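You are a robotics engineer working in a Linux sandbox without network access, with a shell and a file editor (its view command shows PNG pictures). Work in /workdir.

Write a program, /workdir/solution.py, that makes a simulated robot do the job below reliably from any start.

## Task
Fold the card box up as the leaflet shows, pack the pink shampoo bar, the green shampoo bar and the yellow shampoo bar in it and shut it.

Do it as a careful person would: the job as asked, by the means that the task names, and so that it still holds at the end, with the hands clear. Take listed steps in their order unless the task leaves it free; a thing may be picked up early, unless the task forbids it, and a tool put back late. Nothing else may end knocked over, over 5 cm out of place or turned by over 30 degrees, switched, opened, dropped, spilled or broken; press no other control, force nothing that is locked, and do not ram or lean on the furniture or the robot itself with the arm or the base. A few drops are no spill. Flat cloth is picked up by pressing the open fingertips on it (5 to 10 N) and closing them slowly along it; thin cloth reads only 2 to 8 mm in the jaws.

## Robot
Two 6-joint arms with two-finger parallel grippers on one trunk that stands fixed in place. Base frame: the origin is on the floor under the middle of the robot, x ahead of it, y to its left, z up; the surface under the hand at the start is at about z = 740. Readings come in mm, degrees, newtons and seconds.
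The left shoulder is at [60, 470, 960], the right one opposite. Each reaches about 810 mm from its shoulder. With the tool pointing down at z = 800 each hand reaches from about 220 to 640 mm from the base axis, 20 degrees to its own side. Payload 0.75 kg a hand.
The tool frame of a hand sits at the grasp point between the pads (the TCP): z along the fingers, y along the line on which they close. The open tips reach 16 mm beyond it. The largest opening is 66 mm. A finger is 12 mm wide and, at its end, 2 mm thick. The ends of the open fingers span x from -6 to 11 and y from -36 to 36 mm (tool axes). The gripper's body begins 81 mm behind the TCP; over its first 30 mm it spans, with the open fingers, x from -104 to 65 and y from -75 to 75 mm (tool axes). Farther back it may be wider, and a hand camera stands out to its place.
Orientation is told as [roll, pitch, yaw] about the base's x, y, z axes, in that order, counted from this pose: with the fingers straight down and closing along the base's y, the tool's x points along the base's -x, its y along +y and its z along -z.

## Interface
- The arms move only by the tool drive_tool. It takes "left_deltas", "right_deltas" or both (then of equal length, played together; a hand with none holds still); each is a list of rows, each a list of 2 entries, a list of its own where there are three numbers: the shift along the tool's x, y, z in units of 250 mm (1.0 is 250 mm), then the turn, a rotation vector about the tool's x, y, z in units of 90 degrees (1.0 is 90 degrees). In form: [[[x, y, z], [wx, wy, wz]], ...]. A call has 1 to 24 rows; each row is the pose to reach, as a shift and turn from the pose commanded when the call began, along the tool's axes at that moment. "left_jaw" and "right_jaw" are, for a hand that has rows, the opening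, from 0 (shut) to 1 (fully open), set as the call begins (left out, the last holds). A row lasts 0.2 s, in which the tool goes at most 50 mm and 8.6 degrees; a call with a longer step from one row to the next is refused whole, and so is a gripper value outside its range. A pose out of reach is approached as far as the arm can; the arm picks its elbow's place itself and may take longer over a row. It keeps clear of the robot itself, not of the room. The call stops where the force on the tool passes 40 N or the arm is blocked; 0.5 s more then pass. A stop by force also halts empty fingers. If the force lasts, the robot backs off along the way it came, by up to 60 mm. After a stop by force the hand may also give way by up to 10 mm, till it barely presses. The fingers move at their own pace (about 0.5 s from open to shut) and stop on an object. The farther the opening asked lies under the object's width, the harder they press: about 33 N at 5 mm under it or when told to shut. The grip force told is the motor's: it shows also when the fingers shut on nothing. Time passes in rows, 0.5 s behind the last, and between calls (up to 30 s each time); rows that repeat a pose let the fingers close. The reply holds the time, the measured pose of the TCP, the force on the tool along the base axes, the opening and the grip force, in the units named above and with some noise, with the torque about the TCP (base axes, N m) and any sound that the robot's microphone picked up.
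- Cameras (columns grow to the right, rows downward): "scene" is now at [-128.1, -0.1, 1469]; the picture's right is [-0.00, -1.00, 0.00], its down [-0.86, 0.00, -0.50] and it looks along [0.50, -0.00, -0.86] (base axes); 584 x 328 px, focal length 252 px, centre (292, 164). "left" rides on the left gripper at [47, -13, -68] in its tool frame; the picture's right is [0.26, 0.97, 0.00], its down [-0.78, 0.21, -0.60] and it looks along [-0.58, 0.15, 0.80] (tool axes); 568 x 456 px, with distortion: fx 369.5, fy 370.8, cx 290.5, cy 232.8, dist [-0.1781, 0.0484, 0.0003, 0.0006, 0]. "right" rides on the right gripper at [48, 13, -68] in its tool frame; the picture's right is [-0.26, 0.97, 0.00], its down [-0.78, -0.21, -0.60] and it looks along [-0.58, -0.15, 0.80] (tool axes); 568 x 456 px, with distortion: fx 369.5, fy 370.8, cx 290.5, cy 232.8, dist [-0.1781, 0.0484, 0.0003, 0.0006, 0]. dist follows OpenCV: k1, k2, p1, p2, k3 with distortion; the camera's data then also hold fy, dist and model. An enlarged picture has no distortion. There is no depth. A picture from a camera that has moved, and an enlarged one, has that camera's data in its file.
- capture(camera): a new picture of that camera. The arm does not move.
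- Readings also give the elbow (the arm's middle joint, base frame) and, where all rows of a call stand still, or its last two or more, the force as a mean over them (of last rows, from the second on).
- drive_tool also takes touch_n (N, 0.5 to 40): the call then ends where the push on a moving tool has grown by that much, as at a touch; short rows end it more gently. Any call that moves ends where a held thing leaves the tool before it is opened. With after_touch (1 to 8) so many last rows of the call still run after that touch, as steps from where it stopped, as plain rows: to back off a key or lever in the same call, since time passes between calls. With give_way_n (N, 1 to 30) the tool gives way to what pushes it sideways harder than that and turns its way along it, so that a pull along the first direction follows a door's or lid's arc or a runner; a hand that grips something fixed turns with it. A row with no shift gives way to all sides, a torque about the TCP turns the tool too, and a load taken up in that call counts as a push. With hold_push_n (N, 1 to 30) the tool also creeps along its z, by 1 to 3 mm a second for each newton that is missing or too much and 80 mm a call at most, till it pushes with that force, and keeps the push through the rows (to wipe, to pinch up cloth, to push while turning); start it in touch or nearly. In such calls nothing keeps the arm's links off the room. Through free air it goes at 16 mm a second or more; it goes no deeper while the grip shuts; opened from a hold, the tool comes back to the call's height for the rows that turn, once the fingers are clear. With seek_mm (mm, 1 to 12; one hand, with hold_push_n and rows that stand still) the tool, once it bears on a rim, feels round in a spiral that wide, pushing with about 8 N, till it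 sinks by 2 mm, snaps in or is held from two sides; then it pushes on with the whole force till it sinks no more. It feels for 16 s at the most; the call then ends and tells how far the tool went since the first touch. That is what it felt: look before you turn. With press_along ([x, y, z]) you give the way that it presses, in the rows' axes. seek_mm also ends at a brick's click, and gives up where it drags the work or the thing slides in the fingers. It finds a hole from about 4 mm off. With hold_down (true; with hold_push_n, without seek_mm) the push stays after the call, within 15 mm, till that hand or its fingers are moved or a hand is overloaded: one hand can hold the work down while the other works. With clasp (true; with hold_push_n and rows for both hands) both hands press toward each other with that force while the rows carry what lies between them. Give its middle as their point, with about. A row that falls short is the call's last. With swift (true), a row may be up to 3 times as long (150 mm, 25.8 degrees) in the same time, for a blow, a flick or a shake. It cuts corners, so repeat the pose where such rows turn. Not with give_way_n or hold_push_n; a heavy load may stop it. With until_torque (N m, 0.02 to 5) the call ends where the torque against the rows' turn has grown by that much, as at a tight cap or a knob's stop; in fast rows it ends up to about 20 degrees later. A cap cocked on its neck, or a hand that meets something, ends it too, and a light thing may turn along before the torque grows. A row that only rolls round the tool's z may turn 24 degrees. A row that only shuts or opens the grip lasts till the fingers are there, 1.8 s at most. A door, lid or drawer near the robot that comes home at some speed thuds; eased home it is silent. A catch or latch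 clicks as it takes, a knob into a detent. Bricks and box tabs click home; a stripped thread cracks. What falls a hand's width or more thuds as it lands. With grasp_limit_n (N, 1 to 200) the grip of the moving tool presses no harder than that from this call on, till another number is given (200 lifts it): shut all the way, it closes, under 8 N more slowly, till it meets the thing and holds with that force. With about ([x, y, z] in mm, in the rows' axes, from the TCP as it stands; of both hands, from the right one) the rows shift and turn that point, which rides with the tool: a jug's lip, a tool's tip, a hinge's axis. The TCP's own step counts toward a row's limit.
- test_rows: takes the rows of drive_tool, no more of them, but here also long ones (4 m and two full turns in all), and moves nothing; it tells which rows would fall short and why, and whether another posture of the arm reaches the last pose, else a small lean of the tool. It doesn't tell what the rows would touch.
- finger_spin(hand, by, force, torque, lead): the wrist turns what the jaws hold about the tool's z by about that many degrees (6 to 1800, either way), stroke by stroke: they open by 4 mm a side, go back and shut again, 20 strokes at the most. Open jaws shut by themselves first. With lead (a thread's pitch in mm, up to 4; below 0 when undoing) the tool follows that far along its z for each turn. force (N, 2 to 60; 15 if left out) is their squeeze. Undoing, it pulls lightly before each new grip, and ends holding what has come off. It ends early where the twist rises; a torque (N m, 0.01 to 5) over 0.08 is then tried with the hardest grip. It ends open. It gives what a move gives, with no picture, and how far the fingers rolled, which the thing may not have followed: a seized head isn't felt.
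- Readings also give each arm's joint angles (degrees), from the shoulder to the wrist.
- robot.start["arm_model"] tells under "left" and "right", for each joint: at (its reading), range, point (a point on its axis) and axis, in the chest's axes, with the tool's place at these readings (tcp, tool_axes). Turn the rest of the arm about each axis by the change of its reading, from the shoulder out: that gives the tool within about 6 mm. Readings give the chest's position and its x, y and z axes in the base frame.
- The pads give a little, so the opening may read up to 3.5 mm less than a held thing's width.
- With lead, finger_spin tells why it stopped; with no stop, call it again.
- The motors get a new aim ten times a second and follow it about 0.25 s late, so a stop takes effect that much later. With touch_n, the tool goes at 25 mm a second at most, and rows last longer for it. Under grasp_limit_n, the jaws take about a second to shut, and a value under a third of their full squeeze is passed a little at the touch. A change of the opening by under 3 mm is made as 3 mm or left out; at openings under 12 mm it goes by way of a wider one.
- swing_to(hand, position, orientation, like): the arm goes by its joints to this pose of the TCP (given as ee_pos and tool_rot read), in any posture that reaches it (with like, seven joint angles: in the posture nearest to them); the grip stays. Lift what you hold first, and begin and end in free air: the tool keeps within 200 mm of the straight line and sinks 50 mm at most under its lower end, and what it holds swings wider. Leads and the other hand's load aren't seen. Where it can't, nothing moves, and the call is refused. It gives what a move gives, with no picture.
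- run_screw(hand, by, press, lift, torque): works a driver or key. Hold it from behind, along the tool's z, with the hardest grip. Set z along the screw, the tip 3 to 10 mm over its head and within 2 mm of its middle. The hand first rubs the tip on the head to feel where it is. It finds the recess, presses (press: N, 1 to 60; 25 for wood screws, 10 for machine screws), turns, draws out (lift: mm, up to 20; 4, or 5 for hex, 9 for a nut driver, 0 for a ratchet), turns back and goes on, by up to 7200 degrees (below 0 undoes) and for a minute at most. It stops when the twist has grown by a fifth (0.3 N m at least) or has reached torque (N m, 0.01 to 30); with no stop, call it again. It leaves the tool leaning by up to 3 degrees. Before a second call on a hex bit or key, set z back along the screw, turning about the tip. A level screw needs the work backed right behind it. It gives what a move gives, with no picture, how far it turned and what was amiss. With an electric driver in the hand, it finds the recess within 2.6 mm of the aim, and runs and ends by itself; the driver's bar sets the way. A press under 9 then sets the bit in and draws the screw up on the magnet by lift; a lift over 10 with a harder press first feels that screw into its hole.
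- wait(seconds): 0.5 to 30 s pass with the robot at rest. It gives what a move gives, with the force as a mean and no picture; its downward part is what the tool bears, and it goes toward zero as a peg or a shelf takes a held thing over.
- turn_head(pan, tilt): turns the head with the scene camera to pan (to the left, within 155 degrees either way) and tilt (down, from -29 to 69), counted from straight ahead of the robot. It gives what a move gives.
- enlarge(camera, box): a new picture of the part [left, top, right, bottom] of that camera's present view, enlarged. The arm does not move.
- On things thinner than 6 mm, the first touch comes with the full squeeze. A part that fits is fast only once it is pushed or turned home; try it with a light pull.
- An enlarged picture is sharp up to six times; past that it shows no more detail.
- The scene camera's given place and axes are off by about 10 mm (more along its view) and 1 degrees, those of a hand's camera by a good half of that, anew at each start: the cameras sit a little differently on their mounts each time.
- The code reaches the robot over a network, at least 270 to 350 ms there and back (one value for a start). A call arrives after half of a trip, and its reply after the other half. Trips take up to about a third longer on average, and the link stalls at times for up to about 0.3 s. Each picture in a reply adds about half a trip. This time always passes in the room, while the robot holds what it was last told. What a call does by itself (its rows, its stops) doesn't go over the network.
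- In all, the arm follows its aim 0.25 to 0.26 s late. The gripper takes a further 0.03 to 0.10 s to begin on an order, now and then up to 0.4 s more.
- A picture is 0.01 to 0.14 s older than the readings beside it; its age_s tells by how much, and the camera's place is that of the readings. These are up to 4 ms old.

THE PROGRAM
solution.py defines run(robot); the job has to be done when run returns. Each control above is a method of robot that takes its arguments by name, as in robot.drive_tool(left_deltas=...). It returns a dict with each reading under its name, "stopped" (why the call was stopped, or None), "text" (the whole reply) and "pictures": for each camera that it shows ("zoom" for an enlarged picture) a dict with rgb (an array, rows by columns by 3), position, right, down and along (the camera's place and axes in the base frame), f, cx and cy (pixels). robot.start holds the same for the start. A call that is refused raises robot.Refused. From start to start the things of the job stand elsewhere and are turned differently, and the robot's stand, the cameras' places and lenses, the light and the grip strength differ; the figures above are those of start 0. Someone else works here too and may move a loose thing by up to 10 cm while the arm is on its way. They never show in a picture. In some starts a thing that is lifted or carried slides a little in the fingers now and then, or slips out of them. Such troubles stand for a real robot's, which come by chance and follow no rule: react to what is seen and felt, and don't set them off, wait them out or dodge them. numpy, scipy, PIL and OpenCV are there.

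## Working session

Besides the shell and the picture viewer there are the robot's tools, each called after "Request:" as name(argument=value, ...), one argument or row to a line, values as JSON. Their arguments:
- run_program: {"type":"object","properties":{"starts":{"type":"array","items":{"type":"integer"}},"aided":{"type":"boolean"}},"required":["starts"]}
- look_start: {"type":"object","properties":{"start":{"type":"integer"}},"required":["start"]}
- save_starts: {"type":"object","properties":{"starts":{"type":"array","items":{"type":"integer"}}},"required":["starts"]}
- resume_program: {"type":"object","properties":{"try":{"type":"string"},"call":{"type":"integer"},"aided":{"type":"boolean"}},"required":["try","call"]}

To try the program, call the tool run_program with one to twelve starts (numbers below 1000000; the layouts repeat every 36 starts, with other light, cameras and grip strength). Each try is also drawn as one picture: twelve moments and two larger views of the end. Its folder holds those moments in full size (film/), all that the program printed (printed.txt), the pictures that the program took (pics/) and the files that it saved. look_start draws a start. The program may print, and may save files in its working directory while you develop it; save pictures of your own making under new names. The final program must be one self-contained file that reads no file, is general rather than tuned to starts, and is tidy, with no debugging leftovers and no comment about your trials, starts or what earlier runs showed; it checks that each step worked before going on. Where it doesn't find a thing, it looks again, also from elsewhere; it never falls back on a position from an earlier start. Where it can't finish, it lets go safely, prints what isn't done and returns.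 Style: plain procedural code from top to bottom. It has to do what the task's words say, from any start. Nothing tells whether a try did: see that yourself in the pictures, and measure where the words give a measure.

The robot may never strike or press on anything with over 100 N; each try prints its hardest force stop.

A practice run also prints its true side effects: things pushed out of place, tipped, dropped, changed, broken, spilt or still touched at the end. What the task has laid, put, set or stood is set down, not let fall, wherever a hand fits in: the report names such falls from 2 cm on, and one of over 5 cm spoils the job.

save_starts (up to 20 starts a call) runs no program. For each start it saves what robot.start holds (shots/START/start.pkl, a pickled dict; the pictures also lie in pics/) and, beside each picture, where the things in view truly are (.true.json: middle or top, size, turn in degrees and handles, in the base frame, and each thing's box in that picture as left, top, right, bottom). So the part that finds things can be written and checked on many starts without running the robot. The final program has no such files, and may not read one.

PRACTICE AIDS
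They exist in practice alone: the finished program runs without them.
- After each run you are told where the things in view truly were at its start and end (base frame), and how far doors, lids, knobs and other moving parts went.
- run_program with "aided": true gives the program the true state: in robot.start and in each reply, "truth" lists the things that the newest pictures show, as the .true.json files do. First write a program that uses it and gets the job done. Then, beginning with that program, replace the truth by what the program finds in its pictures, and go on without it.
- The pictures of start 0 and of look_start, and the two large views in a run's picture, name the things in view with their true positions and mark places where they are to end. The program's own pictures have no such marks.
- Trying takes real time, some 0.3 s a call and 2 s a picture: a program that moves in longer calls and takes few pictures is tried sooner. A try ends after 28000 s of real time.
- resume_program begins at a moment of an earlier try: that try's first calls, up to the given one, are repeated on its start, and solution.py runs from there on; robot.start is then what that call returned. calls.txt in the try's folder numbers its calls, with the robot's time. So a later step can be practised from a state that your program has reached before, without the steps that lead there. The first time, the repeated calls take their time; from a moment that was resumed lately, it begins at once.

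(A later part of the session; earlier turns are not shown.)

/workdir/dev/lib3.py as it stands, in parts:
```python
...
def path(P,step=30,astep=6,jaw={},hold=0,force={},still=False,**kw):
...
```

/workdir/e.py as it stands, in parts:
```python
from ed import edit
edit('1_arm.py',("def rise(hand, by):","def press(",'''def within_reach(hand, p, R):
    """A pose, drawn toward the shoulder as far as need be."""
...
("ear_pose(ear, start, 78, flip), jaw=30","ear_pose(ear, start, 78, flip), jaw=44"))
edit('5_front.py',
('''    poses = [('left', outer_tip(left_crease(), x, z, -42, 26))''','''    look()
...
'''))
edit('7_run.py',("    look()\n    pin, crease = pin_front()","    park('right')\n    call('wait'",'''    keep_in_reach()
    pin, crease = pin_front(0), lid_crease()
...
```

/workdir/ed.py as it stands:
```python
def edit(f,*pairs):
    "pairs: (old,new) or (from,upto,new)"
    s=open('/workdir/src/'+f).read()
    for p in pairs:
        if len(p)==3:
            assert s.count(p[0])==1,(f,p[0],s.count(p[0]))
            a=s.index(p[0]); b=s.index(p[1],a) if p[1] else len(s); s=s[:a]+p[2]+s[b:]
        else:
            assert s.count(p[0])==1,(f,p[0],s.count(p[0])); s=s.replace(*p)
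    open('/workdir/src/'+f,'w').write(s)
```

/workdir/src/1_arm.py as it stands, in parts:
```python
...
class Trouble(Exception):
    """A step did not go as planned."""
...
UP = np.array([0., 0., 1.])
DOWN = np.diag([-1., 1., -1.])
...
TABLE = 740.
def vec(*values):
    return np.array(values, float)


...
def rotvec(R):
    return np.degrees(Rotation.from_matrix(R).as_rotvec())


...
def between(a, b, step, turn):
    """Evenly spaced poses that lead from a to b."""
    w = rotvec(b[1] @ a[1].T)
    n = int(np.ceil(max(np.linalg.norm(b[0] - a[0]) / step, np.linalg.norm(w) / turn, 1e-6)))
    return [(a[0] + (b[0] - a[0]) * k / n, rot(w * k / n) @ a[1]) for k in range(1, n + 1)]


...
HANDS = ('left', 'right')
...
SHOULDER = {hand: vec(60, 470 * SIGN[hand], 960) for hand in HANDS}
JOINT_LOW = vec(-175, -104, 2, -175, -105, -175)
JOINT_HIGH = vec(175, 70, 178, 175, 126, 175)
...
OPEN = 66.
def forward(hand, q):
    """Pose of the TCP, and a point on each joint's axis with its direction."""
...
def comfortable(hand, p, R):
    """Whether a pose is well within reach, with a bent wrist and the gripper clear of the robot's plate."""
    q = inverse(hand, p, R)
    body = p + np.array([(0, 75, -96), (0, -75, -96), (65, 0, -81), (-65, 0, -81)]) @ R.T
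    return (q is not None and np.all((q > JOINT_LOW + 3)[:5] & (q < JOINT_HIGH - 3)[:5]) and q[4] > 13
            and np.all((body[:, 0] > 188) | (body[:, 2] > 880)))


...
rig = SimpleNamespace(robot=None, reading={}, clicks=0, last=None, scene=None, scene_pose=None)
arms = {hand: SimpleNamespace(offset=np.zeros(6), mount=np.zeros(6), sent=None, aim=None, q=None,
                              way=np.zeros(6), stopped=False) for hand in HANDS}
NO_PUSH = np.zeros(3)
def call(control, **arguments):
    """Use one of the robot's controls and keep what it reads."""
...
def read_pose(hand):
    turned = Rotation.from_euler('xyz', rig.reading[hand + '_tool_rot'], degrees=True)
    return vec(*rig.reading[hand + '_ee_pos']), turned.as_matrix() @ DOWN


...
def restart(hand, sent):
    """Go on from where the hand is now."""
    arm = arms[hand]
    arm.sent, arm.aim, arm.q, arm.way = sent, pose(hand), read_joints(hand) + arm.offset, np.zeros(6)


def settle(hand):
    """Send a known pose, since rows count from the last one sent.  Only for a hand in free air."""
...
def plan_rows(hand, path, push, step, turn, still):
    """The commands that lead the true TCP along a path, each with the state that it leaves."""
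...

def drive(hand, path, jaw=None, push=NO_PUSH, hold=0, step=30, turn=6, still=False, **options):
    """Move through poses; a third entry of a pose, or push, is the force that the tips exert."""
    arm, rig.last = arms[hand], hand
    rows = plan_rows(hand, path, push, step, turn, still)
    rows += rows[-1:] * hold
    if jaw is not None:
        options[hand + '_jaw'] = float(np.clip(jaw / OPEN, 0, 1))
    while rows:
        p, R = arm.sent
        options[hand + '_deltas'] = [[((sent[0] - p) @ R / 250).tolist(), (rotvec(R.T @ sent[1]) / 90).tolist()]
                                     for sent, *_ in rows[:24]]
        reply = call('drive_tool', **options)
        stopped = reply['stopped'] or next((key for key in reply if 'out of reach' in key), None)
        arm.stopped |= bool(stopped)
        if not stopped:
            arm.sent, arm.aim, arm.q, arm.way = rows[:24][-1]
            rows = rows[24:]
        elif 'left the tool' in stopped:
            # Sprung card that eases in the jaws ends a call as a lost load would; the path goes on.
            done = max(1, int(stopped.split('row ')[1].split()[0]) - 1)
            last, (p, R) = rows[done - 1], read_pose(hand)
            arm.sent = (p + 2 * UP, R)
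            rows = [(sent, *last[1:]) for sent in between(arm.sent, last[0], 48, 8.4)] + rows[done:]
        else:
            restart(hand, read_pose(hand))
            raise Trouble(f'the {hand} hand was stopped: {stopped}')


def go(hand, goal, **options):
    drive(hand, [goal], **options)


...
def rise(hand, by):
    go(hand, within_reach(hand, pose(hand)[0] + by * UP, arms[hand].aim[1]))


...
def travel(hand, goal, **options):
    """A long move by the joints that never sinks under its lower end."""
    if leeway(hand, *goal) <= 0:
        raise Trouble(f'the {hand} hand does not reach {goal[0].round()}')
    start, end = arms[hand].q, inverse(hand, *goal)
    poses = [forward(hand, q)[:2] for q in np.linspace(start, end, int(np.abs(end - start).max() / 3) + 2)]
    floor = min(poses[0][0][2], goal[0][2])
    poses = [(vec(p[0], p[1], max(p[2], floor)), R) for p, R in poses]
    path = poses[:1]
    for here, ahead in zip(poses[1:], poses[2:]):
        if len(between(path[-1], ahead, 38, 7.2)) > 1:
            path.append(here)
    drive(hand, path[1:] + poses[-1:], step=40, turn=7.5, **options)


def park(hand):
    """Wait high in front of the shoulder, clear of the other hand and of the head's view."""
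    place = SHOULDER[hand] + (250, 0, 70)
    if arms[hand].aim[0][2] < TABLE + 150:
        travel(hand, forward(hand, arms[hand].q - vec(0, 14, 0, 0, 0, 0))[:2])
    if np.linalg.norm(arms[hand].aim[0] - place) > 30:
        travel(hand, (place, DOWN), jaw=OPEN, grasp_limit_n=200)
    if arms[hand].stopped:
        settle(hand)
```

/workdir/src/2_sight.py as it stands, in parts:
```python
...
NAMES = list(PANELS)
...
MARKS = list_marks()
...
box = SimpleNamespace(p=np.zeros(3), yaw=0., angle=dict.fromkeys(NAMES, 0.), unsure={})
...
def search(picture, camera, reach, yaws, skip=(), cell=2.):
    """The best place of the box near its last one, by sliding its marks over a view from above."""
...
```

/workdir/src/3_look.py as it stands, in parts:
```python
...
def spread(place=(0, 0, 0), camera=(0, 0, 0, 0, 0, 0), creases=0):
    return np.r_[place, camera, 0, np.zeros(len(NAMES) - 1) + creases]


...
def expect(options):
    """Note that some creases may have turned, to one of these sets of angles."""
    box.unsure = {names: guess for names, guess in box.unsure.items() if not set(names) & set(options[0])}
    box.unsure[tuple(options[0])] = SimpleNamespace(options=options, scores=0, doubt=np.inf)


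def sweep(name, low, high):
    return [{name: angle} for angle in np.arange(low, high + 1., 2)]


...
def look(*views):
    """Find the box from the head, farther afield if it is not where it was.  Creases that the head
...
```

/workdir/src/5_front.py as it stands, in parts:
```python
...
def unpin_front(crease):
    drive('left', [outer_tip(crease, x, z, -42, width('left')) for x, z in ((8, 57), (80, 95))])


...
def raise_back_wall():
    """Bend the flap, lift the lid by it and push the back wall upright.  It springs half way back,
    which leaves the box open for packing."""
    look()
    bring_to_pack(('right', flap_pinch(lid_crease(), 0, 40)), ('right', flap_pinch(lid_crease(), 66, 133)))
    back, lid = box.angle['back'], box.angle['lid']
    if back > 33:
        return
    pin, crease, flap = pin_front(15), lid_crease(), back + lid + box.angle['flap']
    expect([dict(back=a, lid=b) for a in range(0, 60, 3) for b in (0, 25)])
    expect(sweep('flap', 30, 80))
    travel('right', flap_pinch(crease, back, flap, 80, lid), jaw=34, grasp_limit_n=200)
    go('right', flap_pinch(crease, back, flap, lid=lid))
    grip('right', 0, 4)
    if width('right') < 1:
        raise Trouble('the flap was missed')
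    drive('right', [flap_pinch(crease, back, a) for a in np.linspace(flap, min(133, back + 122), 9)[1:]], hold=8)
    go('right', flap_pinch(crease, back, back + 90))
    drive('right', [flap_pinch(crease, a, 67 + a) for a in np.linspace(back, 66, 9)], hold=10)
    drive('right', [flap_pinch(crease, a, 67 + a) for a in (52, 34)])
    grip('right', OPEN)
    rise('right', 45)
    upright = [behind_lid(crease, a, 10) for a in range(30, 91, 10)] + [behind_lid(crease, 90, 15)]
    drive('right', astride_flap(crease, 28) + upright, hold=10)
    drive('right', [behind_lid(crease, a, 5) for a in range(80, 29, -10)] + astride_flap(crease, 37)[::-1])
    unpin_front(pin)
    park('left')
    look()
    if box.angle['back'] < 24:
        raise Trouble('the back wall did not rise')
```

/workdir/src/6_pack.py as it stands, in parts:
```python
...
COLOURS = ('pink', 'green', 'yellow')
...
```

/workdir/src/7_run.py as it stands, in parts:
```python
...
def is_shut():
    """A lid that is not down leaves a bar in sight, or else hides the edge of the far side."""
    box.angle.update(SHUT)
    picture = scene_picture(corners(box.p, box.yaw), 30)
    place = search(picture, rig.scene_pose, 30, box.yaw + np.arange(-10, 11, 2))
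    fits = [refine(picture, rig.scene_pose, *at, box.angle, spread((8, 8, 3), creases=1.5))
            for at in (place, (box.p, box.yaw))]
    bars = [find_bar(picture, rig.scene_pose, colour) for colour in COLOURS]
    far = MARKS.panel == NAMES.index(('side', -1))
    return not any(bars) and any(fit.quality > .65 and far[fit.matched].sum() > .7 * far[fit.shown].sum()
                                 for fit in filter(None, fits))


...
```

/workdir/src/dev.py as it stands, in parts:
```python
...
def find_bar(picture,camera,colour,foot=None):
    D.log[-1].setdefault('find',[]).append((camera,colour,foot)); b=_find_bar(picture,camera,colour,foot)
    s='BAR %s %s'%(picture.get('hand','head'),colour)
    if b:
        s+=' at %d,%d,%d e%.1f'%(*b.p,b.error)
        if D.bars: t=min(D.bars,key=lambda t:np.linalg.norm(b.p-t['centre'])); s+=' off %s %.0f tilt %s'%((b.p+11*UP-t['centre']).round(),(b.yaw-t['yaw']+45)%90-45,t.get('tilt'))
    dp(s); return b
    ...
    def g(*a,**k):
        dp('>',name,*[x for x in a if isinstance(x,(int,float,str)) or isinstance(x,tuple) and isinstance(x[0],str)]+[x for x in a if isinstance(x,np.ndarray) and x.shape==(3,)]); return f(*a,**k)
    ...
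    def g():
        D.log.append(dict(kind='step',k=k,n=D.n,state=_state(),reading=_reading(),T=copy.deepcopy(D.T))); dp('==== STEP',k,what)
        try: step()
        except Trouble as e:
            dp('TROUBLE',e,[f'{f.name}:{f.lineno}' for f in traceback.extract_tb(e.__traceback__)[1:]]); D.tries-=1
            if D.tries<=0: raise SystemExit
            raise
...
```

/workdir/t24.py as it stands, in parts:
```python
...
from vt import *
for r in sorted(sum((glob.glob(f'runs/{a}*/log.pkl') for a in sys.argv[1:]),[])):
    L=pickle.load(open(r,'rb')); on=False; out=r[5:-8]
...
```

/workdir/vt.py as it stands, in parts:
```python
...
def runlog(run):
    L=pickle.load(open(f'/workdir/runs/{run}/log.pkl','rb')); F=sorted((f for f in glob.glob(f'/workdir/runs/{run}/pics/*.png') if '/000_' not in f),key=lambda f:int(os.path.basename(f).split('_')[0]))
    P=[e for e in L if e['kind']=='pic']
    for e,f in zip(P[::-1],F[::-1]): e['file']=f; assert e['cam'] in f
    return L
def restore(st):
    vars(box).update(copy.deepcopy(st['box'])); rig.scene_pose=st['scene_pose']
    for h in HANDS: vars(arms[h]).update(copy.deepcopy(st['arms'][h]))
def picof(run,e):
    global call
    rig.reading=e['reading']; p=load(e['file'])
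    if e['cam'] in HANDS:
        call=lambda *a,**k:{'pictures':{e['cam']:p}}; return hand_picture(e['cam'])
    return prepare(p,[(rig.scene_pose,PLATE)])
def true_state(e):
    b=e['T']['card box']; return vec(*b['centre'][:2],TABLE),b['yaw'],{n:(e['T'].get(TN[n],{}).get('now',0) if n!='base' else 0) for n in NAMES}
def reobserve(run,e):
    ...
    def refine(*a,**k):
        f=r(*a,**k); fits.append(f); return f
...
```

View /workdir/m.png

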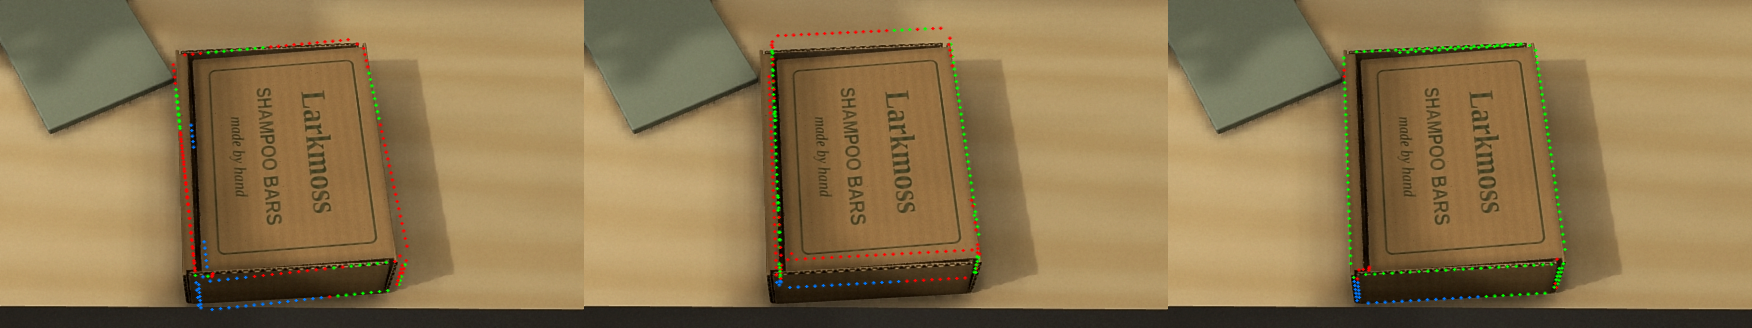

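```bash
cd /workdir && cat src/6_pack.py; cat mock.py
```

```text
# ---------------------------------------------------------------- the shampoo bars

COLOURS = ('pink', 'green', 'yellow')
HUES = {'pink': (.4, -.3), 'green': (-.31, .17), 'yellow': (.04, .57),
        'board': (-.17, -.12), 'label': (-.06, -.15), 'table': (0, 0), 'card': (.09, .1)}
BAR = np.array([(x, y, z) for x, y in [(25, 23), (23, 25), (-23, 25), (-25, 23), (-25, -23), (-23, -25),
                                      (23, -25), (25, -23)] for z in (1, 19)], float)
SLOTS = (53, 1, -50)
HOLD = 6.
HULL = np.array(list(itertools.product(np.linspace(-104, 100, 7), np.linspace(-75, 75, 5), (-68, -111))))


def hue_mask(picture, *names):
    """Where one of these is the nearest hue.  Card in deep shade is nearly yellow, but darker and redder."""
    hue, light = picture['hue'], picture['layers'][..., 0]
    light = light - np.percentile(light, 80)
    distances = {name: np.linalg.norm(hue - usual, axis=2) for name, usual in HUES.items()}
    distances['yellow'][hue @ (-1.2, 1) + .3 * light < .2] = np.inf
    nearest = np.argmin(list(distances.values()), axis=0)
    return np.uint8(np.isin(nearest, [list(HUES).index(name) for name in names]) & (light > -1.5))


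def on_level(picture, camera, pixels, z):
    """The points at height z that these pixels show."""
    rays = rays_of(picture, pixels) @ camera[1].T
    return camera[0] + rays * (z - camera[0][2]) / np.minimum(rays[..., 2:], -.01)


def in_box_axes(p):
    return (p - box.p) @ rot(UP * box.yaw)


def in_box(p):
    return np.all(np.abs(in_box_axes(p)[:2]) < (92, 68))


def floor_under(p):
    board = np.linalg.norm(job.obstacles[:, :2] - p[:2], axis=1) < 10
    return TABLE + (CARD if in_box(p) else 8 * board.any())


def find_bar(picture, camera, colour, foot=None):
    """The foot and turn of a bar, from a block fitted to the outline of its colour; or None.
    foot is the height of a bar that does not lie on anything."""
    speck = int(max(1, 1.2 * picture['f'] / (camera[0][2] - (foot or TABLE)))) * 2 + 1
    mask = cv2.morphologyEx(hue_mask(picture, colour), cv2.MORPH_OPEN, np.ones((speck, speck)))
    pixels = np.argwhere(mask)[:, ::-1].astype(float)
    if len(pixels) < 60:
        return None
    points = on_level(picture, camera, pixels, (foot or TABLE) + 22)
    cells = np.int32((points[:, :2] + (0, 800)) / 4).clip(0, 399)
    plan = np.zeros((400, 400), np.uint8)
    plan[cells[:, 0], cells[:, 1]] = 1
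    count, groups = cv2.connectedComponents(cv2.dilate(plan, np.ones((7, 7))))
    ways = np.array([(cos(a), sin(a)) for a in range(0, 360, 10)]).T
    bars = []
    for k in range(1, count):
        own = groups[cells[:, 0], cells[:, 1]] == k
        size, middle = np.ptp(points[own, :2], axis=0), points[own].mean(0)
        if size.min() < 25 or size.max() > 115 or not 150 < middle[0] < 760:
            continue
        z, extent = foot or floor_under(middle), (pixels[own] @ ways).max(0) + .5
        scale = np.linalg.norm(middle - camera[0]) / picture['f']
        unhidden = BAR[:, 2] > (11 if in_box(middle) and not foot else 0)

        def misfit(x):
            block = project(picture, camera, (x[0], x[1], z) + BAR @ rot(UP * x[2]).T) @ ways - extent
            return scale * (block.max(0).clip(max=0) + block[unhidden].max(0).clip(min=0) / 2)

        for yaw in (0, 30, 60):
            fit = least_squares(misfit, (*middle[:2], yaw), loss='soft_l1', diff_step=1e-4)
            bars.append(SimpleNamespace(p=vec(*fit.x[:2], z), yaw=fit.x[2], error=np.abs(fit.fun).mean()))
    return min((bar for bar in bars if bar.error < 4), key=lambda bar: bar.error, default=None)


def table_picture():
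    return scene_picture(np.array([(440, -200, TABLE), (440, 330, TABLE)]), 230)


def survey():
    """Find the bars and their board, and note how far the table is known to be free."""
    picture = table_picture()
    bars = [find_bar(picture, rig.scene_pose, colour) for colour in COLOURS]
    bars = [bar for bar in bars if bar]
    if not bars:
        raise Trouble('no shampoo bar is in sight')
    y, x = np.mgrid[-200:201:4, -200:201:4]
    points = np.dstack([x, y, 0 * x]) + (*np.mean([bar.p[:2] for bar in bars], axis=0), TABLE + 8)
    mask = hue_mask(picture, 'board', 'label', *COLOURS) & (picture['layers'][..., 2] > 0)
    mask = sample(mask, project(picture, rig.scene_pose, points))[..., 0]
    mask = cv2.morphologyEx(cv2.morphologyEx(mask, cv2.MORPH_CLOSE, np.ones((3, 3))), cv2.MORPH_OPEN, np.ones((5, 5)))
    _, groups = cv2.connectedComponents(mask)
    under = [groups.flat[np.linalg.norm(points - bar.p, axis=2).argmin()] for bar in bars]
    board = points[np.isin(groups, under) & (mask > 0) & (np.hypot(x, y) < 185)]
    tops = [bar.p + BAR[1::2] @ rot(UP * bar.yaw).T + 8 * UP for bar in bars]
    job.obstacles = np.vstack([board[::3], *tops])


def grasp_axes(toward, lean):
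    """The tool's axes, leaning about the line on which it closes, with the camera on the low side."""
    return axes(toward * sin(lean) - UP * cos(lean), np.cross(UP, toward))


def lean_in_box(u):
    """How far the hand may lean in the box, with the near side and the other bars under it."""
    return 20 if u > 30 else 32


def bar_pose(u, lean, height=0):
    """The pose that holds a bar over its place."""
    allowed = min(lean, lean_in_box(u))
    height += 25 * sin(lean - allowed)
    return tips_at(on_box(u, 0, CARD + HOLD + height), grasp_axes(along_box(-1, 0), allowed))


def off_the_table(p, R):
    """How deep the hand would reach into the room beyond the board, where a low shelf stands."""
    x, y, z = (p + HULL @ R.T).T
    end = max(310, job.obstacles[:, 1].max() + 15)
    return np.min([x - 510, y - end, TABLE + 125 - z], axis=0).max(initial=0)


def plan_grasp(bar, u):
    """The least lean at which the left hand reaches both a bar and its place, and the grasp."""
    ways = []
    for lean, k in itertools.product(range(0, 45, 4), range(4)):
        toward = rot(UP * (bar.yaw + 90 * k)) @ (1, 0, 0)
        grasp = tips_at(bar.p + HOLD * UP, grasp_axes(toward, lean))
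        poses = grasp, (grasp[0] - 70 * grasp[1][:, 2], grasp[1]), bar_pose(u - 8, lean), bar_pose(u - 8, lean, 60)
        room = min(4, *(leeway('left', *goal) for goal in poses))
        merit = 20 * room - lean + 10 * toward @ unit(bar.p - SHOULDER['left']) - 5 * off_the_table(*grasp)
        if not in_box(bar.p) or toward @ along_box(-1, 0) > .7 and lean <= lean_in_box(in_box_axes(bar.p)[0]):
            ways.append((merit, lean, grasp))
    return max(ways, key=lambda way: way[0])[1:]


def locate_bar(colour):
    """Find a bar from the head, or else from the left hand."""
    for hand in HANDS:
        park(hand)
    bar = find_bar(table_picture(), rig.scene_pose, colour)
    for target in (box.p, vec(300, 120, TABLE), vec(480, 150, TABLE), vec(380, 350, TABLE)):
        if not bar:
            R = rot(UP * heading(target - SHOULDER['left'])) @ DOWN
            bar = find_bar(*glance('left', target, R, 300), colour)
    if not bar:
        raise Trouble(f'the {colour} bar is not in sight')
    return bar


def bar_in_fingers(view, colour, foot):
    """Where a bar with its foot at this height is, seen from the left fingertips."""
    bar = find_bar(*view, colour, foot)
    return bar and (bar.p - fingertip('left')) * (1, 1, 0)


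def colour_in_fingers(view, colour):
    """Which pixels of the left hand's picture show this colour close to its fingertips."""
    mask, tips = hue_mask(view[0], colour) > 0, fingertip('left')
    points = on_level(*view, np.dstack(np.indices(mask.shape)[::-1]), tips[2] + 12)
    return mask & (np.linalg.norm(points - tips, axis=2) < 42)


def holds_bar():
    return 42 < width('left') < 55


def check_hold(colour, before):
    """Look whether a bar still lies in the fingers as it did before.  Returns that view."""
    view = look_now('left')
    if not holds_bar() or colour_in_fingers(view, colour)[before].sum() < .65 * before.sum():
        raise Trouble('it has slipped')
    return view


def take_bar(colour, grasp):
    """Grip a bar by its sides, unless it is no longer where it was."""
    p, R = grasp
    travel('left', (p - 70 * R[:, 2], R), jaw=OPEN, grasp_limit_n=15)
    go('left', grasp, step=20, hold=1)
    offset = bar_in_fingers(look_now('left'), colour, floor_under(fingertip('left')))
    if offset is None or np.linalg.norm(offset) > 9:
        return False
    grip('left', 0, 6)
    return holds_bar()


def place_bar(colour, u, lean):
    """Carry a held bar low over the table and lift it over the wall.  It goes down clear of its
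    neighbour, then up to that and onto the base."""
    (p, R), tips, seen = arms['left'].aim, fingertip('left'), colour_in_fingers(look_now('left'), colour)
    held_at, clear = tips[2] - floor_under(tips), u - 9 * (u < 30)
    over, R_over = bar_pose(clear, lean, 60)
    go('left', (p + 32 * R[:, 2] / R[2, 2], R))
    if not in_box(p):
        before = over + along_box(0, -120)
        if holds_bar() and (p - before) @ along_box(0, -1) > 0:
            travel('left', (vec(*before[:2], p[2] + 32), R_over))
        rise('left', over[2] - pose('left')[0][2])
        check_hold(colour, seen)
        travel('left', (over, R_over))
    go('left', bar_pose(clear, lean, 30), hold=1)
    offset = bar_in_fingers(check_hold(colour, seen), colour, fingertip('left')[2] - held_at)
    shift = 0 if offset is None else np.clip(offset @ along_box(1, 0), -14, 14)
    steps = [bar_pose(at - shift, lean, height)[0] for at, height in ((clear, 30), (clear, 7), (u, 7), (u, 0))]
    drive('left', [(step, R_over) for step in steps], push=-UP, step=10, hold=1)


def put_back(grasp):
    """Return a bar to where it was taken, high enough for one that hangs askew."""
    rise('left', TABLE + 95 - fingertip('left')[2])
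    travel('left', within_reach('left', grasp[0] + 75 * UP, grasp[1]))
    go('left', grasp, step=12, hold=1)


def pack_bar(colour, u):
    """Put a bar in its place, and again until it is seen there."""
    for attempt in range(8):
        bar = locate_bar(colour)
        park('left')
        keep_in_reach()
        if in_box(bar.p):
            bar = find_bar(scene_picture(corners(box.p, box.yaw), 20), rig.scene_pose, colour)
        else:
            p, R = plan_grasp(bar, u)[1]
            bar = find_bar(*look_from('left', p - 100 * R[:, 2], R), colour)
        if not bar:
            continue
        if np.all(np.abs(in_box_axes(bar.p)[:2] - (u, 0)) < (6 + attempt / 2, 20)):
            return
        lean, grasp = plan_grasp(bar, u)
        if leeway('left', *grasp) < 2 and not in_box(bar.p):
            drag('left', bar.p + 22 * UP, 75 * unit((job.obstacles.mean(0) - bar.p) * (1, 1, 0)))
            continue
        if take_bar(colour, grasp):
            try:
                place_bar(colour, u, lean)
            except Trouble as trouble:
                print(f'Carrying the {colour} bar: {trouble}.')
                if holds_bar():
                    put_back(grasp)
        grip('left', 60)
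        rise('left', 90)
    raise Trouble(f'the {colour} bar is not in its place')


def pack_bars():
    """Pack the bars in a row, each the farther from the robot the farther it lay."""
    if not job.slots:
        far = sorted(COLOURS, key=lambda colour: np.linalg.norm(locate_bar(colour).p - SHOULDER['left']))
        job.slots = dict(zip(far, SLOTS))
    for colour, u in job.slots.items():
        pack_bar(colour, u)
    for colour in COLOURS:
        if not in_box(locate_bar(colour).p):
            raise Trouble(f'the {colour} bar is not in the box')
"kinematic dry run of the whole job on the 36 layouts"
import vt,traceback
from vt import *
G=vt.__dict__; S=SimpleNamespace()
def things(s):
    T={}; B=[]
    for c in ('scene','left','right'):
        for t in json.load(open(f'shots/{s}/pics/000_{c}.true.json'))['things']:
            if t['name']=='shampoo bar':
                if not any(np.allclose(t['centre'],b['centre'],atol=2) for b in B): B.append(t)
            else: T[t['name']]=t
    return T,B
def call(control,**a):
    for h in HANDS:
        if h+'_jaw' in a: S.w[h]=a[h+'_jaw']*OPEN
        if h+'_deltas' in a: S.t+=.2*len(a[h+'_deltas'])
    S.t+=.9; return {'stopped':None}
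_plan=plan_rows
def plan_rows(hand,*a):
    rows=_plan(hand,*a); q0=arms[hand].q
    for _,(p,R),q,_ in rows:
        body=p+np.array([(0,75,-96),(0,-75,-96),(65,0,-81),(-65,0,-81)])@R.T
        if not np.all((body[:,0]>180)|(body[:,2]>850)): S.warn.add('plate@'+S.step)
        if np.abs(q-q0).max()>35: S.warn.add('jump%d@'%np.abs(q-q0).argmax()+S.step)
        q0=q
        hull=p+np.array([(x,y,z) for x in(-104,65) for y in(-75,75) for z in(-81,-111)]+[(0,0,16)])@R.T
        x,y,z=(p+np.vstack([HULL,[(0,36,16),(0,-36,16)]])@R.T).T; ys=332+50*max(0,np.ceil((S.ymax+15-332)/50)); dd=np.min([x-535,y-ys,862-z],axis=0).max()
        if dd>-12: S.shelf=max(S.shelf,dd)
        d=(hull-S.leaf[0])@S.leaf[1]
        if ((np.abs(d[:,0])<150)&(d[:,1]>(hull[:,2]-740)*.65)&(hull[:,2]<740+190)).any(): S.warn.add('leaflet@'+S.step)
    return rows
def width(h): return S.w[h] if S.w[h]>0 else S.hold
def observe(*a):
    for names,o in box.unsure.items():
        n=names[0]; o=o.options
        if n=='front': box.angle.update(o[-1])
        elif n=='back': box.angle.update(o[-2] if 'flap' in names else dict(back=37,lid=0))
        elif n=='top': box.angle[n]=68 if o[-1][n]>60 else 14
        elif n=='flap': box.angle[n]=55
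        elif n[0] in('side','wing'): a=box.angle[n]; box.angle[n]=18 if a<6 else 42 if a<30 else 88
    box.unsure={}; return True
_stroke=stroke
def stroke(c,length,angle,top,curl):
    S.hold=span(length,56-length if angle<6 else min(31,62-turned(angle,length,-1.5)[0]),angle,1); _stroke(c,length,angle,top,curl); S.hold=2
def find_bar(p,c,colour,foot=None):
    return SimpleNamespace(p=fingertip('left')-HOLD*UP,yaw=0) if foot else S.bars[colour]
_place=place_bar; _take=take_bar
def take_bar(*a): S.hold=50; return _take(*a)
def place_bar(colour,u,lean): _place(colour,u,lean); S.bars[colour].p=on_box(u,0,3); S.hold=2; S.out.append('l%d'%lean)
_choose=choose_place
def choose_place(wish,poses,room,yaws):
    v,pl=_choose(wish,poses,room,yaws)
    if pl and len(yaws)>1:
        i=intrusion(*pl,room); S.out.append(('.' if pl[0] is box.p else '%d,%d,%d'%(*pl[0][:2],pl[1]-180))+('!%d'%i if i>1 else ''))
    return v,pl
_drag=drag
def drag(h,a,by):
    S.out.append('drag %d,%d'%tuple((a+by)[:2])); _drag(h,a,by)
    for b in S.bars.values():
        if h=='left' and np.linalg.norm((b.p-a)[:2])<5: b.p=b.p+by
G.update(colour_in_fingers=lambda *a:np.ones(3,bool),lid_angle=lambda c:80,is_shut=lambda:True,call=call,plan_rows=plan_rows,width=width,observe=observe,stroke=stroke,find_bar=find_bar,place_bar=place_bar,take_bar=take_bar,choose_place=choose_place,drag=drag,
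  read_joints=lambda h:arms[h].q,scene_picture=lambda *a:None,seen_from_head=observe,look_now=lambda h:(None,None))
for s in (map(int,sys.argv[1:]) if sys.argv[1:] else range(36)):
    T,B=things(s); b=T['card box']; S.w=dict(left=66,right=66); S.hold=2; S.t=0; S.warn=set(); S.out=[]; S.step=''
    box.p,box.yaw,box.angle,box.unsure=vec(*b['centre'][:2],TABLE),b['yaw']%360,dict.fromkeys(NAMES,0.),{}
    for h in HANDS:
        a=arms[h]; a.aim=a.sent=(SHOULDER[h]+(250,0,70),DOWN); a.q=inverse(h,*a.aim)
    S.bars={c:SimpleNamespace(p=vec(*t['centre'][:2],748),yaw=t['yaw']) for c,t in zip(COLOURS,B)}
    P=np.array([t['centre'] for t in B]); d=T.get('drying board') or dict(centre=P.mean(0),yaw=heading(P[0]-P[2])+90,size=things(0)[0]['drying board']['size']); y,x=np.mgrid[-d['size'][1]/2:d['size'][1]/2+1:6,-d['size'][0]/2:d['size'][0]/2+1:6]
    job.obstacles=np.vstack([np.c_[x.ravel(),y.ravel(),0*x.ravel()]@rot(UP*d['yaw']).T+(*d['centre'][:2],748)]+[k.p+BAR[1::2]@rot(UP*k.yaw).T+8*UP for k in S.bars.values()]); job.slots={}
    x=corners(box.p,box.yaw)[:,0]; job.near,job.far=x.min(),max(512,x.max()+12)
    lf=T.get('box leaflet'); S.leaf=(vec(lf['centre'][0]-60,lf['centre'][1],0) if lf else vec(9e3,0,0),np.array([[0,1,0],[1,0,0],[0,0,1.]]))
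    S.ymax=job.obstacles[:,1].max(); S.shelf=-99
    start='%d,%d,%d near %d far %d'%(*box.p[:2],box.yaw-180,job.near,job.far)
    try:
        for k,(what,step) in list(enumerate(STEPS))[1:]:
            S.step=str(k); S.out.append('|'); step()
        r='OK'
    except Trouble as e:
        r='FAIL %s %s'%(e,[f.name for f in traceback.extract_tb(e.__traceback__)[1:]])
    print(s,start,' '.join(S.out),r,'shelf %d'%S.shelf if S.shelf>-99 else '',*sorted(S.warn),flush=True)
```

View /workdir/runs/087_start19/film.png

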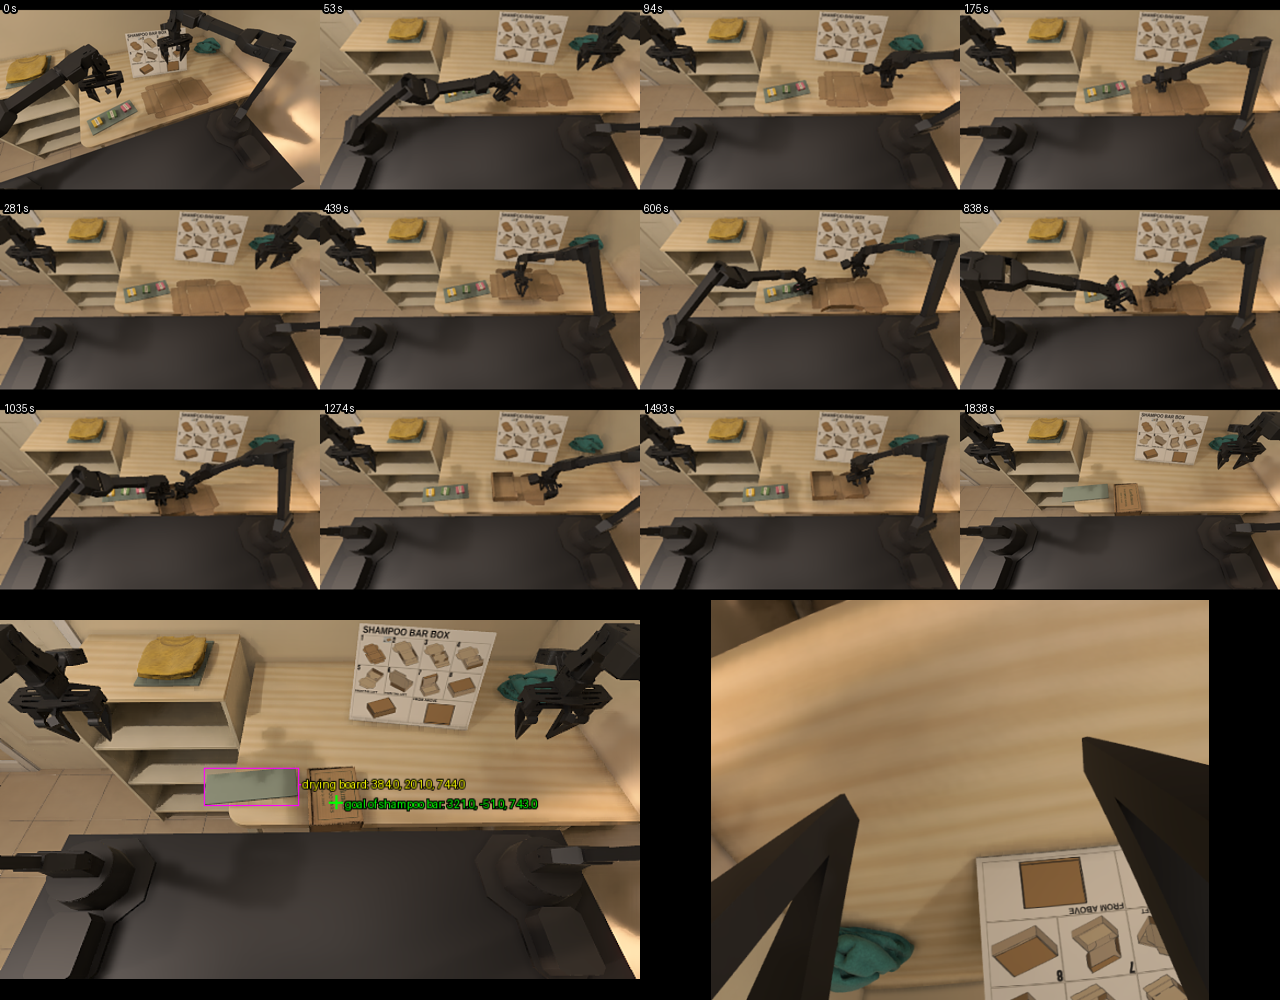

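```bash
cd /workdir && export OMP_NUM_THREADS=1 OPENBLAS_NUM_THREADS=1; cat > t25.py <<'E'
"t25.py RUN..: the head's look after the back wall step, with joint hypotheses"
import vt
from vt import *
_s=supports; S=[]
def sup(*a): r=_s(*a); S.append(r); return r
vt.supports=sup
for r in sys.argv[1:]:
  for d in sorted(glob.glob(f'runs/{r}*')):
    run=os.path.basename(d)
    if not os.path.exists(d+'/log.pkl'): continue
    L=runlog(run); out=[]; step=0
    for e in L:
        if e['kind']=='step': step=e['k']
        if e['kind']=='pic' and e['cam']=='zoom' and 'observe' in e and step==9:
            st=e['state']['box']
            if any('back' in k for k in st['unsure']):
                o=[dict(back=a,lid=b,flap=c) for a in range(0,60,2) for b in (0,28) for c in (56,62)]
                st['unsure']={('back','lid','flap'):SimpleNamespace(options=o,scores=0,doubt=np.inf)}
                S.clear(); q,ok,fits=reobserve(run,e)
                if S:
                    tr=true_state(e)[2]; m=S[0].reshape(-1,2,2).max((0,2))
                    print(run[:3]+run[9:],'%.0f/%.0f/%.0f'%(tr['back'],tr['lid'],tr['flap']),'%.0f:%.0f'%tuple(m),end=' | ')
E
python3 t25.py 087 086 085
```

```text
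0870 37/-1/61 66:27 | 0870 38/-1/62 92:25 | 0871 38/-1/63 62:26 | 08712 38/-1/60 70:17 | 08712 39/-1/61 87:23 | 08712 38/-1/61 88:19 | 08714 38/-1/62 60:14 | 08715 38/-1/61 56:25 | 08715 39/-1/61 84:39 | 08715 38/-1/60 85:22 | 08715 37/-1/60 82:24 | 08719 37/-1/62 65:12 | 08722 38/-1/62 55:20 | 08723 37/-1/65 59:28 | 08727 37/-1/63 53:26 | 08730 37/-1/63 61:25 | 0877 38/-1/62 48:21 | 08613 38/-1/55 61:19 | 08614 38/-1/53 47:13 | 08616 37/-1/53 44:5 | 08617 38/-1/59 59:23 | 08618 38/-1/53 63:18 | 08620 38/-1/56 49:20 | 08621 36/-2/56 54:26 | 08624 38/-1/52 67:22 | 08626 38/2/54 60:21 | 08627 38/-1/58 45:22 | 08635 38/-1/55 56:16 | 08510 27/15/58 15:37 | 08511 39/-1/55 61:18 | 08517 26/16/53 23:34 | 0852 11/27/65 6:70 | 0852 11/27/65 7:69 | 08528 9/29/72 4:37 | 0853 25/16/58 11:28 | 08531 38/-1/54 64:20 | 0854 38/-1/61 60:10 | 0855 12/29/58 1:58 | 0855 8/28/58 8:74 | 0855 8/28/58 7:75 | 0855 14/30/55 6:88 | 0856 27/17/52 20:33 | 0858 39/-1/63 53:25 | 0859 39/-1/54 65:19 | 
```

```bash
cd /workdir && export OMP_NUM_THREADS=1 OPENBLAS_NUM_THREADS=1
python3 - <<'E'
from ed import edit
edit('1_arm.py',
("""    body = p + np.array([(0, 75, -96), (0, -75, -96), (65, 0, -81), (-65, 0, -81)]) @ R.T
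    return (q is not None and np.all((q > JOINT_LOW + 3)[:5] & (q < JOINT_HIGH - 3)[:5]) and q[4] > 13
            and np.all((body[:, 0] > 188) | (body[:, 2] > 880)))
""","""    body = p + np.array([(0, 75, -96), (0, -75, -96), (65, 0, -81), (-65, 0, -81), (0, 48, -35), (0, -48, -35)]) @ R.T
    return (q is not None and np.all((q > JOINT_LOW + 3)[:5] & (q < JOINT_HIGH - 3)[:5]) and q[4] > 13
            and np.all((body[:, 0] > 188) | (body[:, 2] > 880))
            and all(np.linalg.norm(p[:2] - at[:2]) > 25 or abs(p[2] - at[2]) > 80 for at in arms[hand].barred))
"""),
("""                              way=np.zeros(6), stopped=False) for hand in HANDS}""",
"""                              way=np.zeros(6), stopped=False, barred=[]) for hand in HANDS}"""),
("def drive(hand, path,","def go(hand, goal", '''def send(hand, poses, **options):
    """Command up to 24 poses.  Returns why the call was stopped, if it was; the commands of both
    hands are then their measured poses."""
    p, R = arms[hand].sent
    options[hand + '_deltas'] = [[((at - p) @ R / 250).tolist(), (rotvec(R.T @ facing) / 90).tolist()]
                                 for at, facing in poses]
    reply = call('drive_tool', **options)
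    arms[hand].sent = poses[-1]
    stopped = reply['stopped'] or next((key for key in reply if 'out of reach' in key), None)
    for each in HANDS if stopped else ():
        p, R = read_pose(each)
        arms[each].sent, arms[each].stopped = (p + 2 * UP, R), True
    return stopped


def drive(hand, path, jaw=None, push=NO_PUSH, hold=0, step=30, turn=6, still=False, **options):
    """Move through poses; a third entry of a pose, or push, is the force that the tips exert."""
    arm, other, rig.last = arms[hand], HANDS[hand == 'left'], hand
    rows = plan_rows(hand, path, push, step, turn, still)
    rows += rows[-1:] * hold
    if jaw is not None:
        options[hand + '_jaw'] = float(np.clip(jaw / OPEN, 0, 1))
    while rows:
        holding = arms[other].sent
        stopped = send(hand, [sent for sent, *_ in rows[:24]], **options)
        if not stopped:
            _, arm.aim, arm.q, arm.way = rows[:24][-1]
            rows = rows[24:]
        elif 'left the tool' in stopped:
            # Sprung card that eases in the jaws ends a call as a lost load would; the path goes on.
            if not parked(other):
                send(other, between(arms[other].sent, holding, 4, 2))
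            done = max(1, int(stopped.split('row ')[1].split()[0]) - 1)
            last = rows[done - 1]
            rows = [(sent, *last[1:]) for sent in between(arm.sent, last[0], 48, 8.4)] + rows[done:]
        else:
            if 'out of reach' in stopped:
                arm.barred.append(rows[:24][-1][1][0])
            for each in HANDS:
                restart(each, arms[each].sent)
            raise Trouble(f'the {hand} hand was stopped: {stopped}')


'''),
("""        raise Trouble(f'the {hand} hand does not reach {goal[0].round()}')
    start, end""","""        raise Trouble(f'the {hand} hand does not reach {goal[0].round()}')
    if arms[hand].stopped and parked(hand):
        settle(hand)
    start, end"""),
("def park(hand):",None,'''def parked(hand):
    return np.linalg.norm(arms[hand].aim[0] - PARK[hand]) < 30


def park(hand):
    """Wait high in front of the shoulder, clear of the other hand and of the head's view."""
    if arms[hand].aim[0][2] < TABLE + 150:
        travel(hand, forward(hand, arms[hand].q - vec(0, 14, 0, 0, 0, 0))[:2])
    if not parked(hand):
        travel(hand, (PARK[hand], DOWN), jaw=OPEN, grasp_limit_n=200)
'''),
("JOINT_LOW = ","PARK = {hand: SHOULDER[hand] + (250, 0, 70) for hand in HANDS}\nJOINT_LOW = "),
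)
edit('5_front.py',
("""    expect([dict(back=a, lid=b) for a in range(0, 60, 3) for b in (0, 25)])
    expect(sweep('flap', 30, 80))
""","""    expect([dict(back=a, lid=b, flap=c) for a in range(0, 60, 2) for b in (0, 28) for c in (50, 61)])
"""),
("""    unpin_front(pin)
    park('left')
    look()""","""    rise('left', 8)
    unpin_front(pin)
    park('left')
    look()"""))
edit('7_run.py',
("""    place = search(picture, rig.scene_pose, 30, box.yaw + np.arange(-10, 11, 2))
    fits = [refine(picture, rig.scene_pose, *at, box.angle, spread((8, 8, 3), creases=1.5))
            for at in (place, (box.p, box.yaw))]
""","""    places = [search(picture, rig.scene_pose, 30, [box.yaw + turn]) for turn in range(-9, 10, 3)]
    fits = [refine(picture, rig.scene_pose, *place, box.angle, spread((8, 8, 3), creases=1.5))
            for place in places + [(box.p, box.yaw)]]
"""))
E
cat > t18.py <<'E'
import vt
from vt import *
_r=refine; F=[]
def ref(*a,**k): F.append(_r(*a,**k)); return F[-1]
vt.refine=ref
for run in sorted(os.path.basename(r) for a in sys.argv[1:] for r in glob.glob(f'runs/{a}*')):
    step=0
    for e in runlog(run):
        if e['kind']=='step': step=e['k']
        if e['kind']=='pic' and e['cam']=='zoom' and step==11 and e['state']['box']['unsure']:
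            restore(e['state']); vars(job).update(e['state']['job']); q=picof(run,e); vt.scene_picture=lambda *a:q; F.clear(); r=is_shut()
            far = MARKS.panel == NAMES.index(('side', -1)); f=max(filter(None,F),key=lambda f:f.quality)
            print(run[:3]+run[9:],e['n'],r,'%.0f/%.0f'%(e['T']['back wall']['now'],e['T']['lid']['now']),'q%d %d/%d'%(100*f.quality,far[f.matched].sum(),far[f.shown].sum()),'n%d'%sum(g.quality>.65 for g in F if g),'bars',sum(bool(find_bar(q,rig.scene_pose,c)) for c in COLOURS),end=' | ')
E
python3 t18.py 087 086 085
```

```text
08510 749 True 87/95 q92 22/22 n6 bars 0 | 08511 867 True 87/95 q90 21/22 n6 bars 0 | 0852 803 False 11/69 q19 22/22 n0 bars 0 | 0852 804 False 11/69 q17 19/22 n0 bars 0 | 0852 805 False 11/69 q28 22/22 n0 bars 0 | 0852 808 False 11/69 q17 20/22 n0 bars 0 | 0852 809 False 11/69 q16 18/22 n0 bars 0 | 0852 810 False 11/69 q31 22/22 n0 bars 0 | 08528 794 False 20/32 q77 14/14 n3 bars 3 | 08528 795 False 20/32 q77 14/14 n3 bars 3 | 08528 816 False 16/32 q70 22/22 n1 bars 3 | 08528 817 False 16/32 q73 20/20 n1 bars 3 | 08528 833 False 14/33 q75 22/22 n2 bars 3 | 08528 834 False 14/33 q75 22/22 n4 bars 3 | 0853 777 True 87/95 q91 22/22 n6 bars 0 | 08531 712 True 87/95 q87 22/22 n5 bars 0 | 0854 744 True 87/95 q91 22/22 n5 bars 0 | 0855 795 False 22/73 q71 11/11 n4 bars 3 | 0855 798 False 22/73 q71 11/11 n4 bars 3 | 0855 799 False 22/73 q68 10/10 n4 bars 3 | 0855 831 False 15/76 q45 12/13 n0 bars 3 | 0856 711 False 24/31 q73 22/22 n3 bars 3 | 0856 712 False 24/31 q76 22/22 n3 bars 3 | 0856 733 False 24/31 q76 22/22 n4 bars 3 | 0856 734 False 24/31 q71 12/12 n4 bars 3 | 0856 750 False 24/31 q69 22/22 n3 bars 3 | 0856 751 False 24/31 q69 22/22 n1 bars 3 | 0858 744 True 87/95 q91 22/22 n6 bars 0 | 0859 752 True 87/95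 q91 22/22 n6 bars 0 | 08613 725 True 87/95 q94 22/22 n7 bars 0 | 08614 877 False 52/50 q76 22/22 n1 bars 3 | 08614 880 False 52/50 q75 21/22 n1 bars 3 | 08614 881 False 52/50 q76 22/22 n2 bars 3 | 08614 907 False 39/43 q64 21/22 n0 bars 3 | 08614 910 False 39/43 q65 21/22 n1 bars 3 | 08614 911 False 39/43 q69 22/22 n1 bars 3 | 08614 956 False 53/56 q79 12/14 n4 bars 3 | 08616 765 False 47/28 q69 22/22 n3 bars 3 | 08616 766 False 47/28 q70 22/22 n2 bars 3 | 08616 792 True 87/95 q88 21/22 n5 bars 0 | 08617 781 True 87/94 q90 22/22 n6 bars 0 | 08618 824 False 49/32 q68 12/12 n3 bars 3 | 08618 825 False 49/32 q65 12/12 n1 bars 3 | 08618 851 True 87/95 q91 22/22 n7 bars 0 | 08620 766 False 46/40 q75 22/22 n3 bars 3 | 08620 769 False 46/40 q75 22/22 n4 bars 3 | 08620 770 False 46/40 q72 21/22 n3 bars 3 | 08620 796 False 47/40 q78 22/22 n4 bars 3 | 08620 799 False 47/40 q80 22/22 n3 bars 3 | 08620 800 False 47/40 q78 22/22 n3 bars 3 | 08620 826 True 87/95 q89 22/22 n5 bars 0 | 08621 716 True 87/95 q91 22/22 n5 bars 0 | 08624 741 True 87/95 q91 21/22 n6 bars 0 | 08626 705 False 47/32 q82 22/22 n5 bars 3 | 08626 706 False 47/32 q79 21/22 n2 bars 3 | 08626 732 True 87/95 q88 22/22 n4 bars 0 | 08635 762 True 87/95 q90 22/22 n6 bars 0 | 0870 841 True 87/95 q90 21/22 n6 bars 0 | 0871 739 True 87/95 q88 22/22 n6 bars 0 | 08712 833 True 87/94 q92 22/22 n5 bars 0 | 08714 858 True 88/95 q89 22/22 n6 bars 0 | 08715 891 True 87/94 q87 20/22 n5 bars 0 | 08719 826 True 87/95 q89 22/22 n5 bars 0 | 08722 930 True 87/95 q88 22/22 n5 bars 0 | 08723 704 True 87/95 q88 22/22 n5 bars 0 | 08727 745 True 87/95 q87 22/22 n5 bars 0 | 08730 794 False 46/42 q74 12/12 n3 bars 3 | 08730 797 False 46/42 q71 13/13 n4 bars 3 | 08730 798 False 46/42 q74 16/16 n5 bars 3 | 08730 823 True 87/95 q88 22/22 n3 bars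 0 | 08730 826 True 87/95 q89 22/22 n3 bars 0 | 08730 827 True 87/95 q90 22/22 n3 bars 0 | 08730 850 True 87/95 q90 22/22 n5 bars 0 | 0877 677 True 87/95 q88 22/22 n5 bars 0 | 
```

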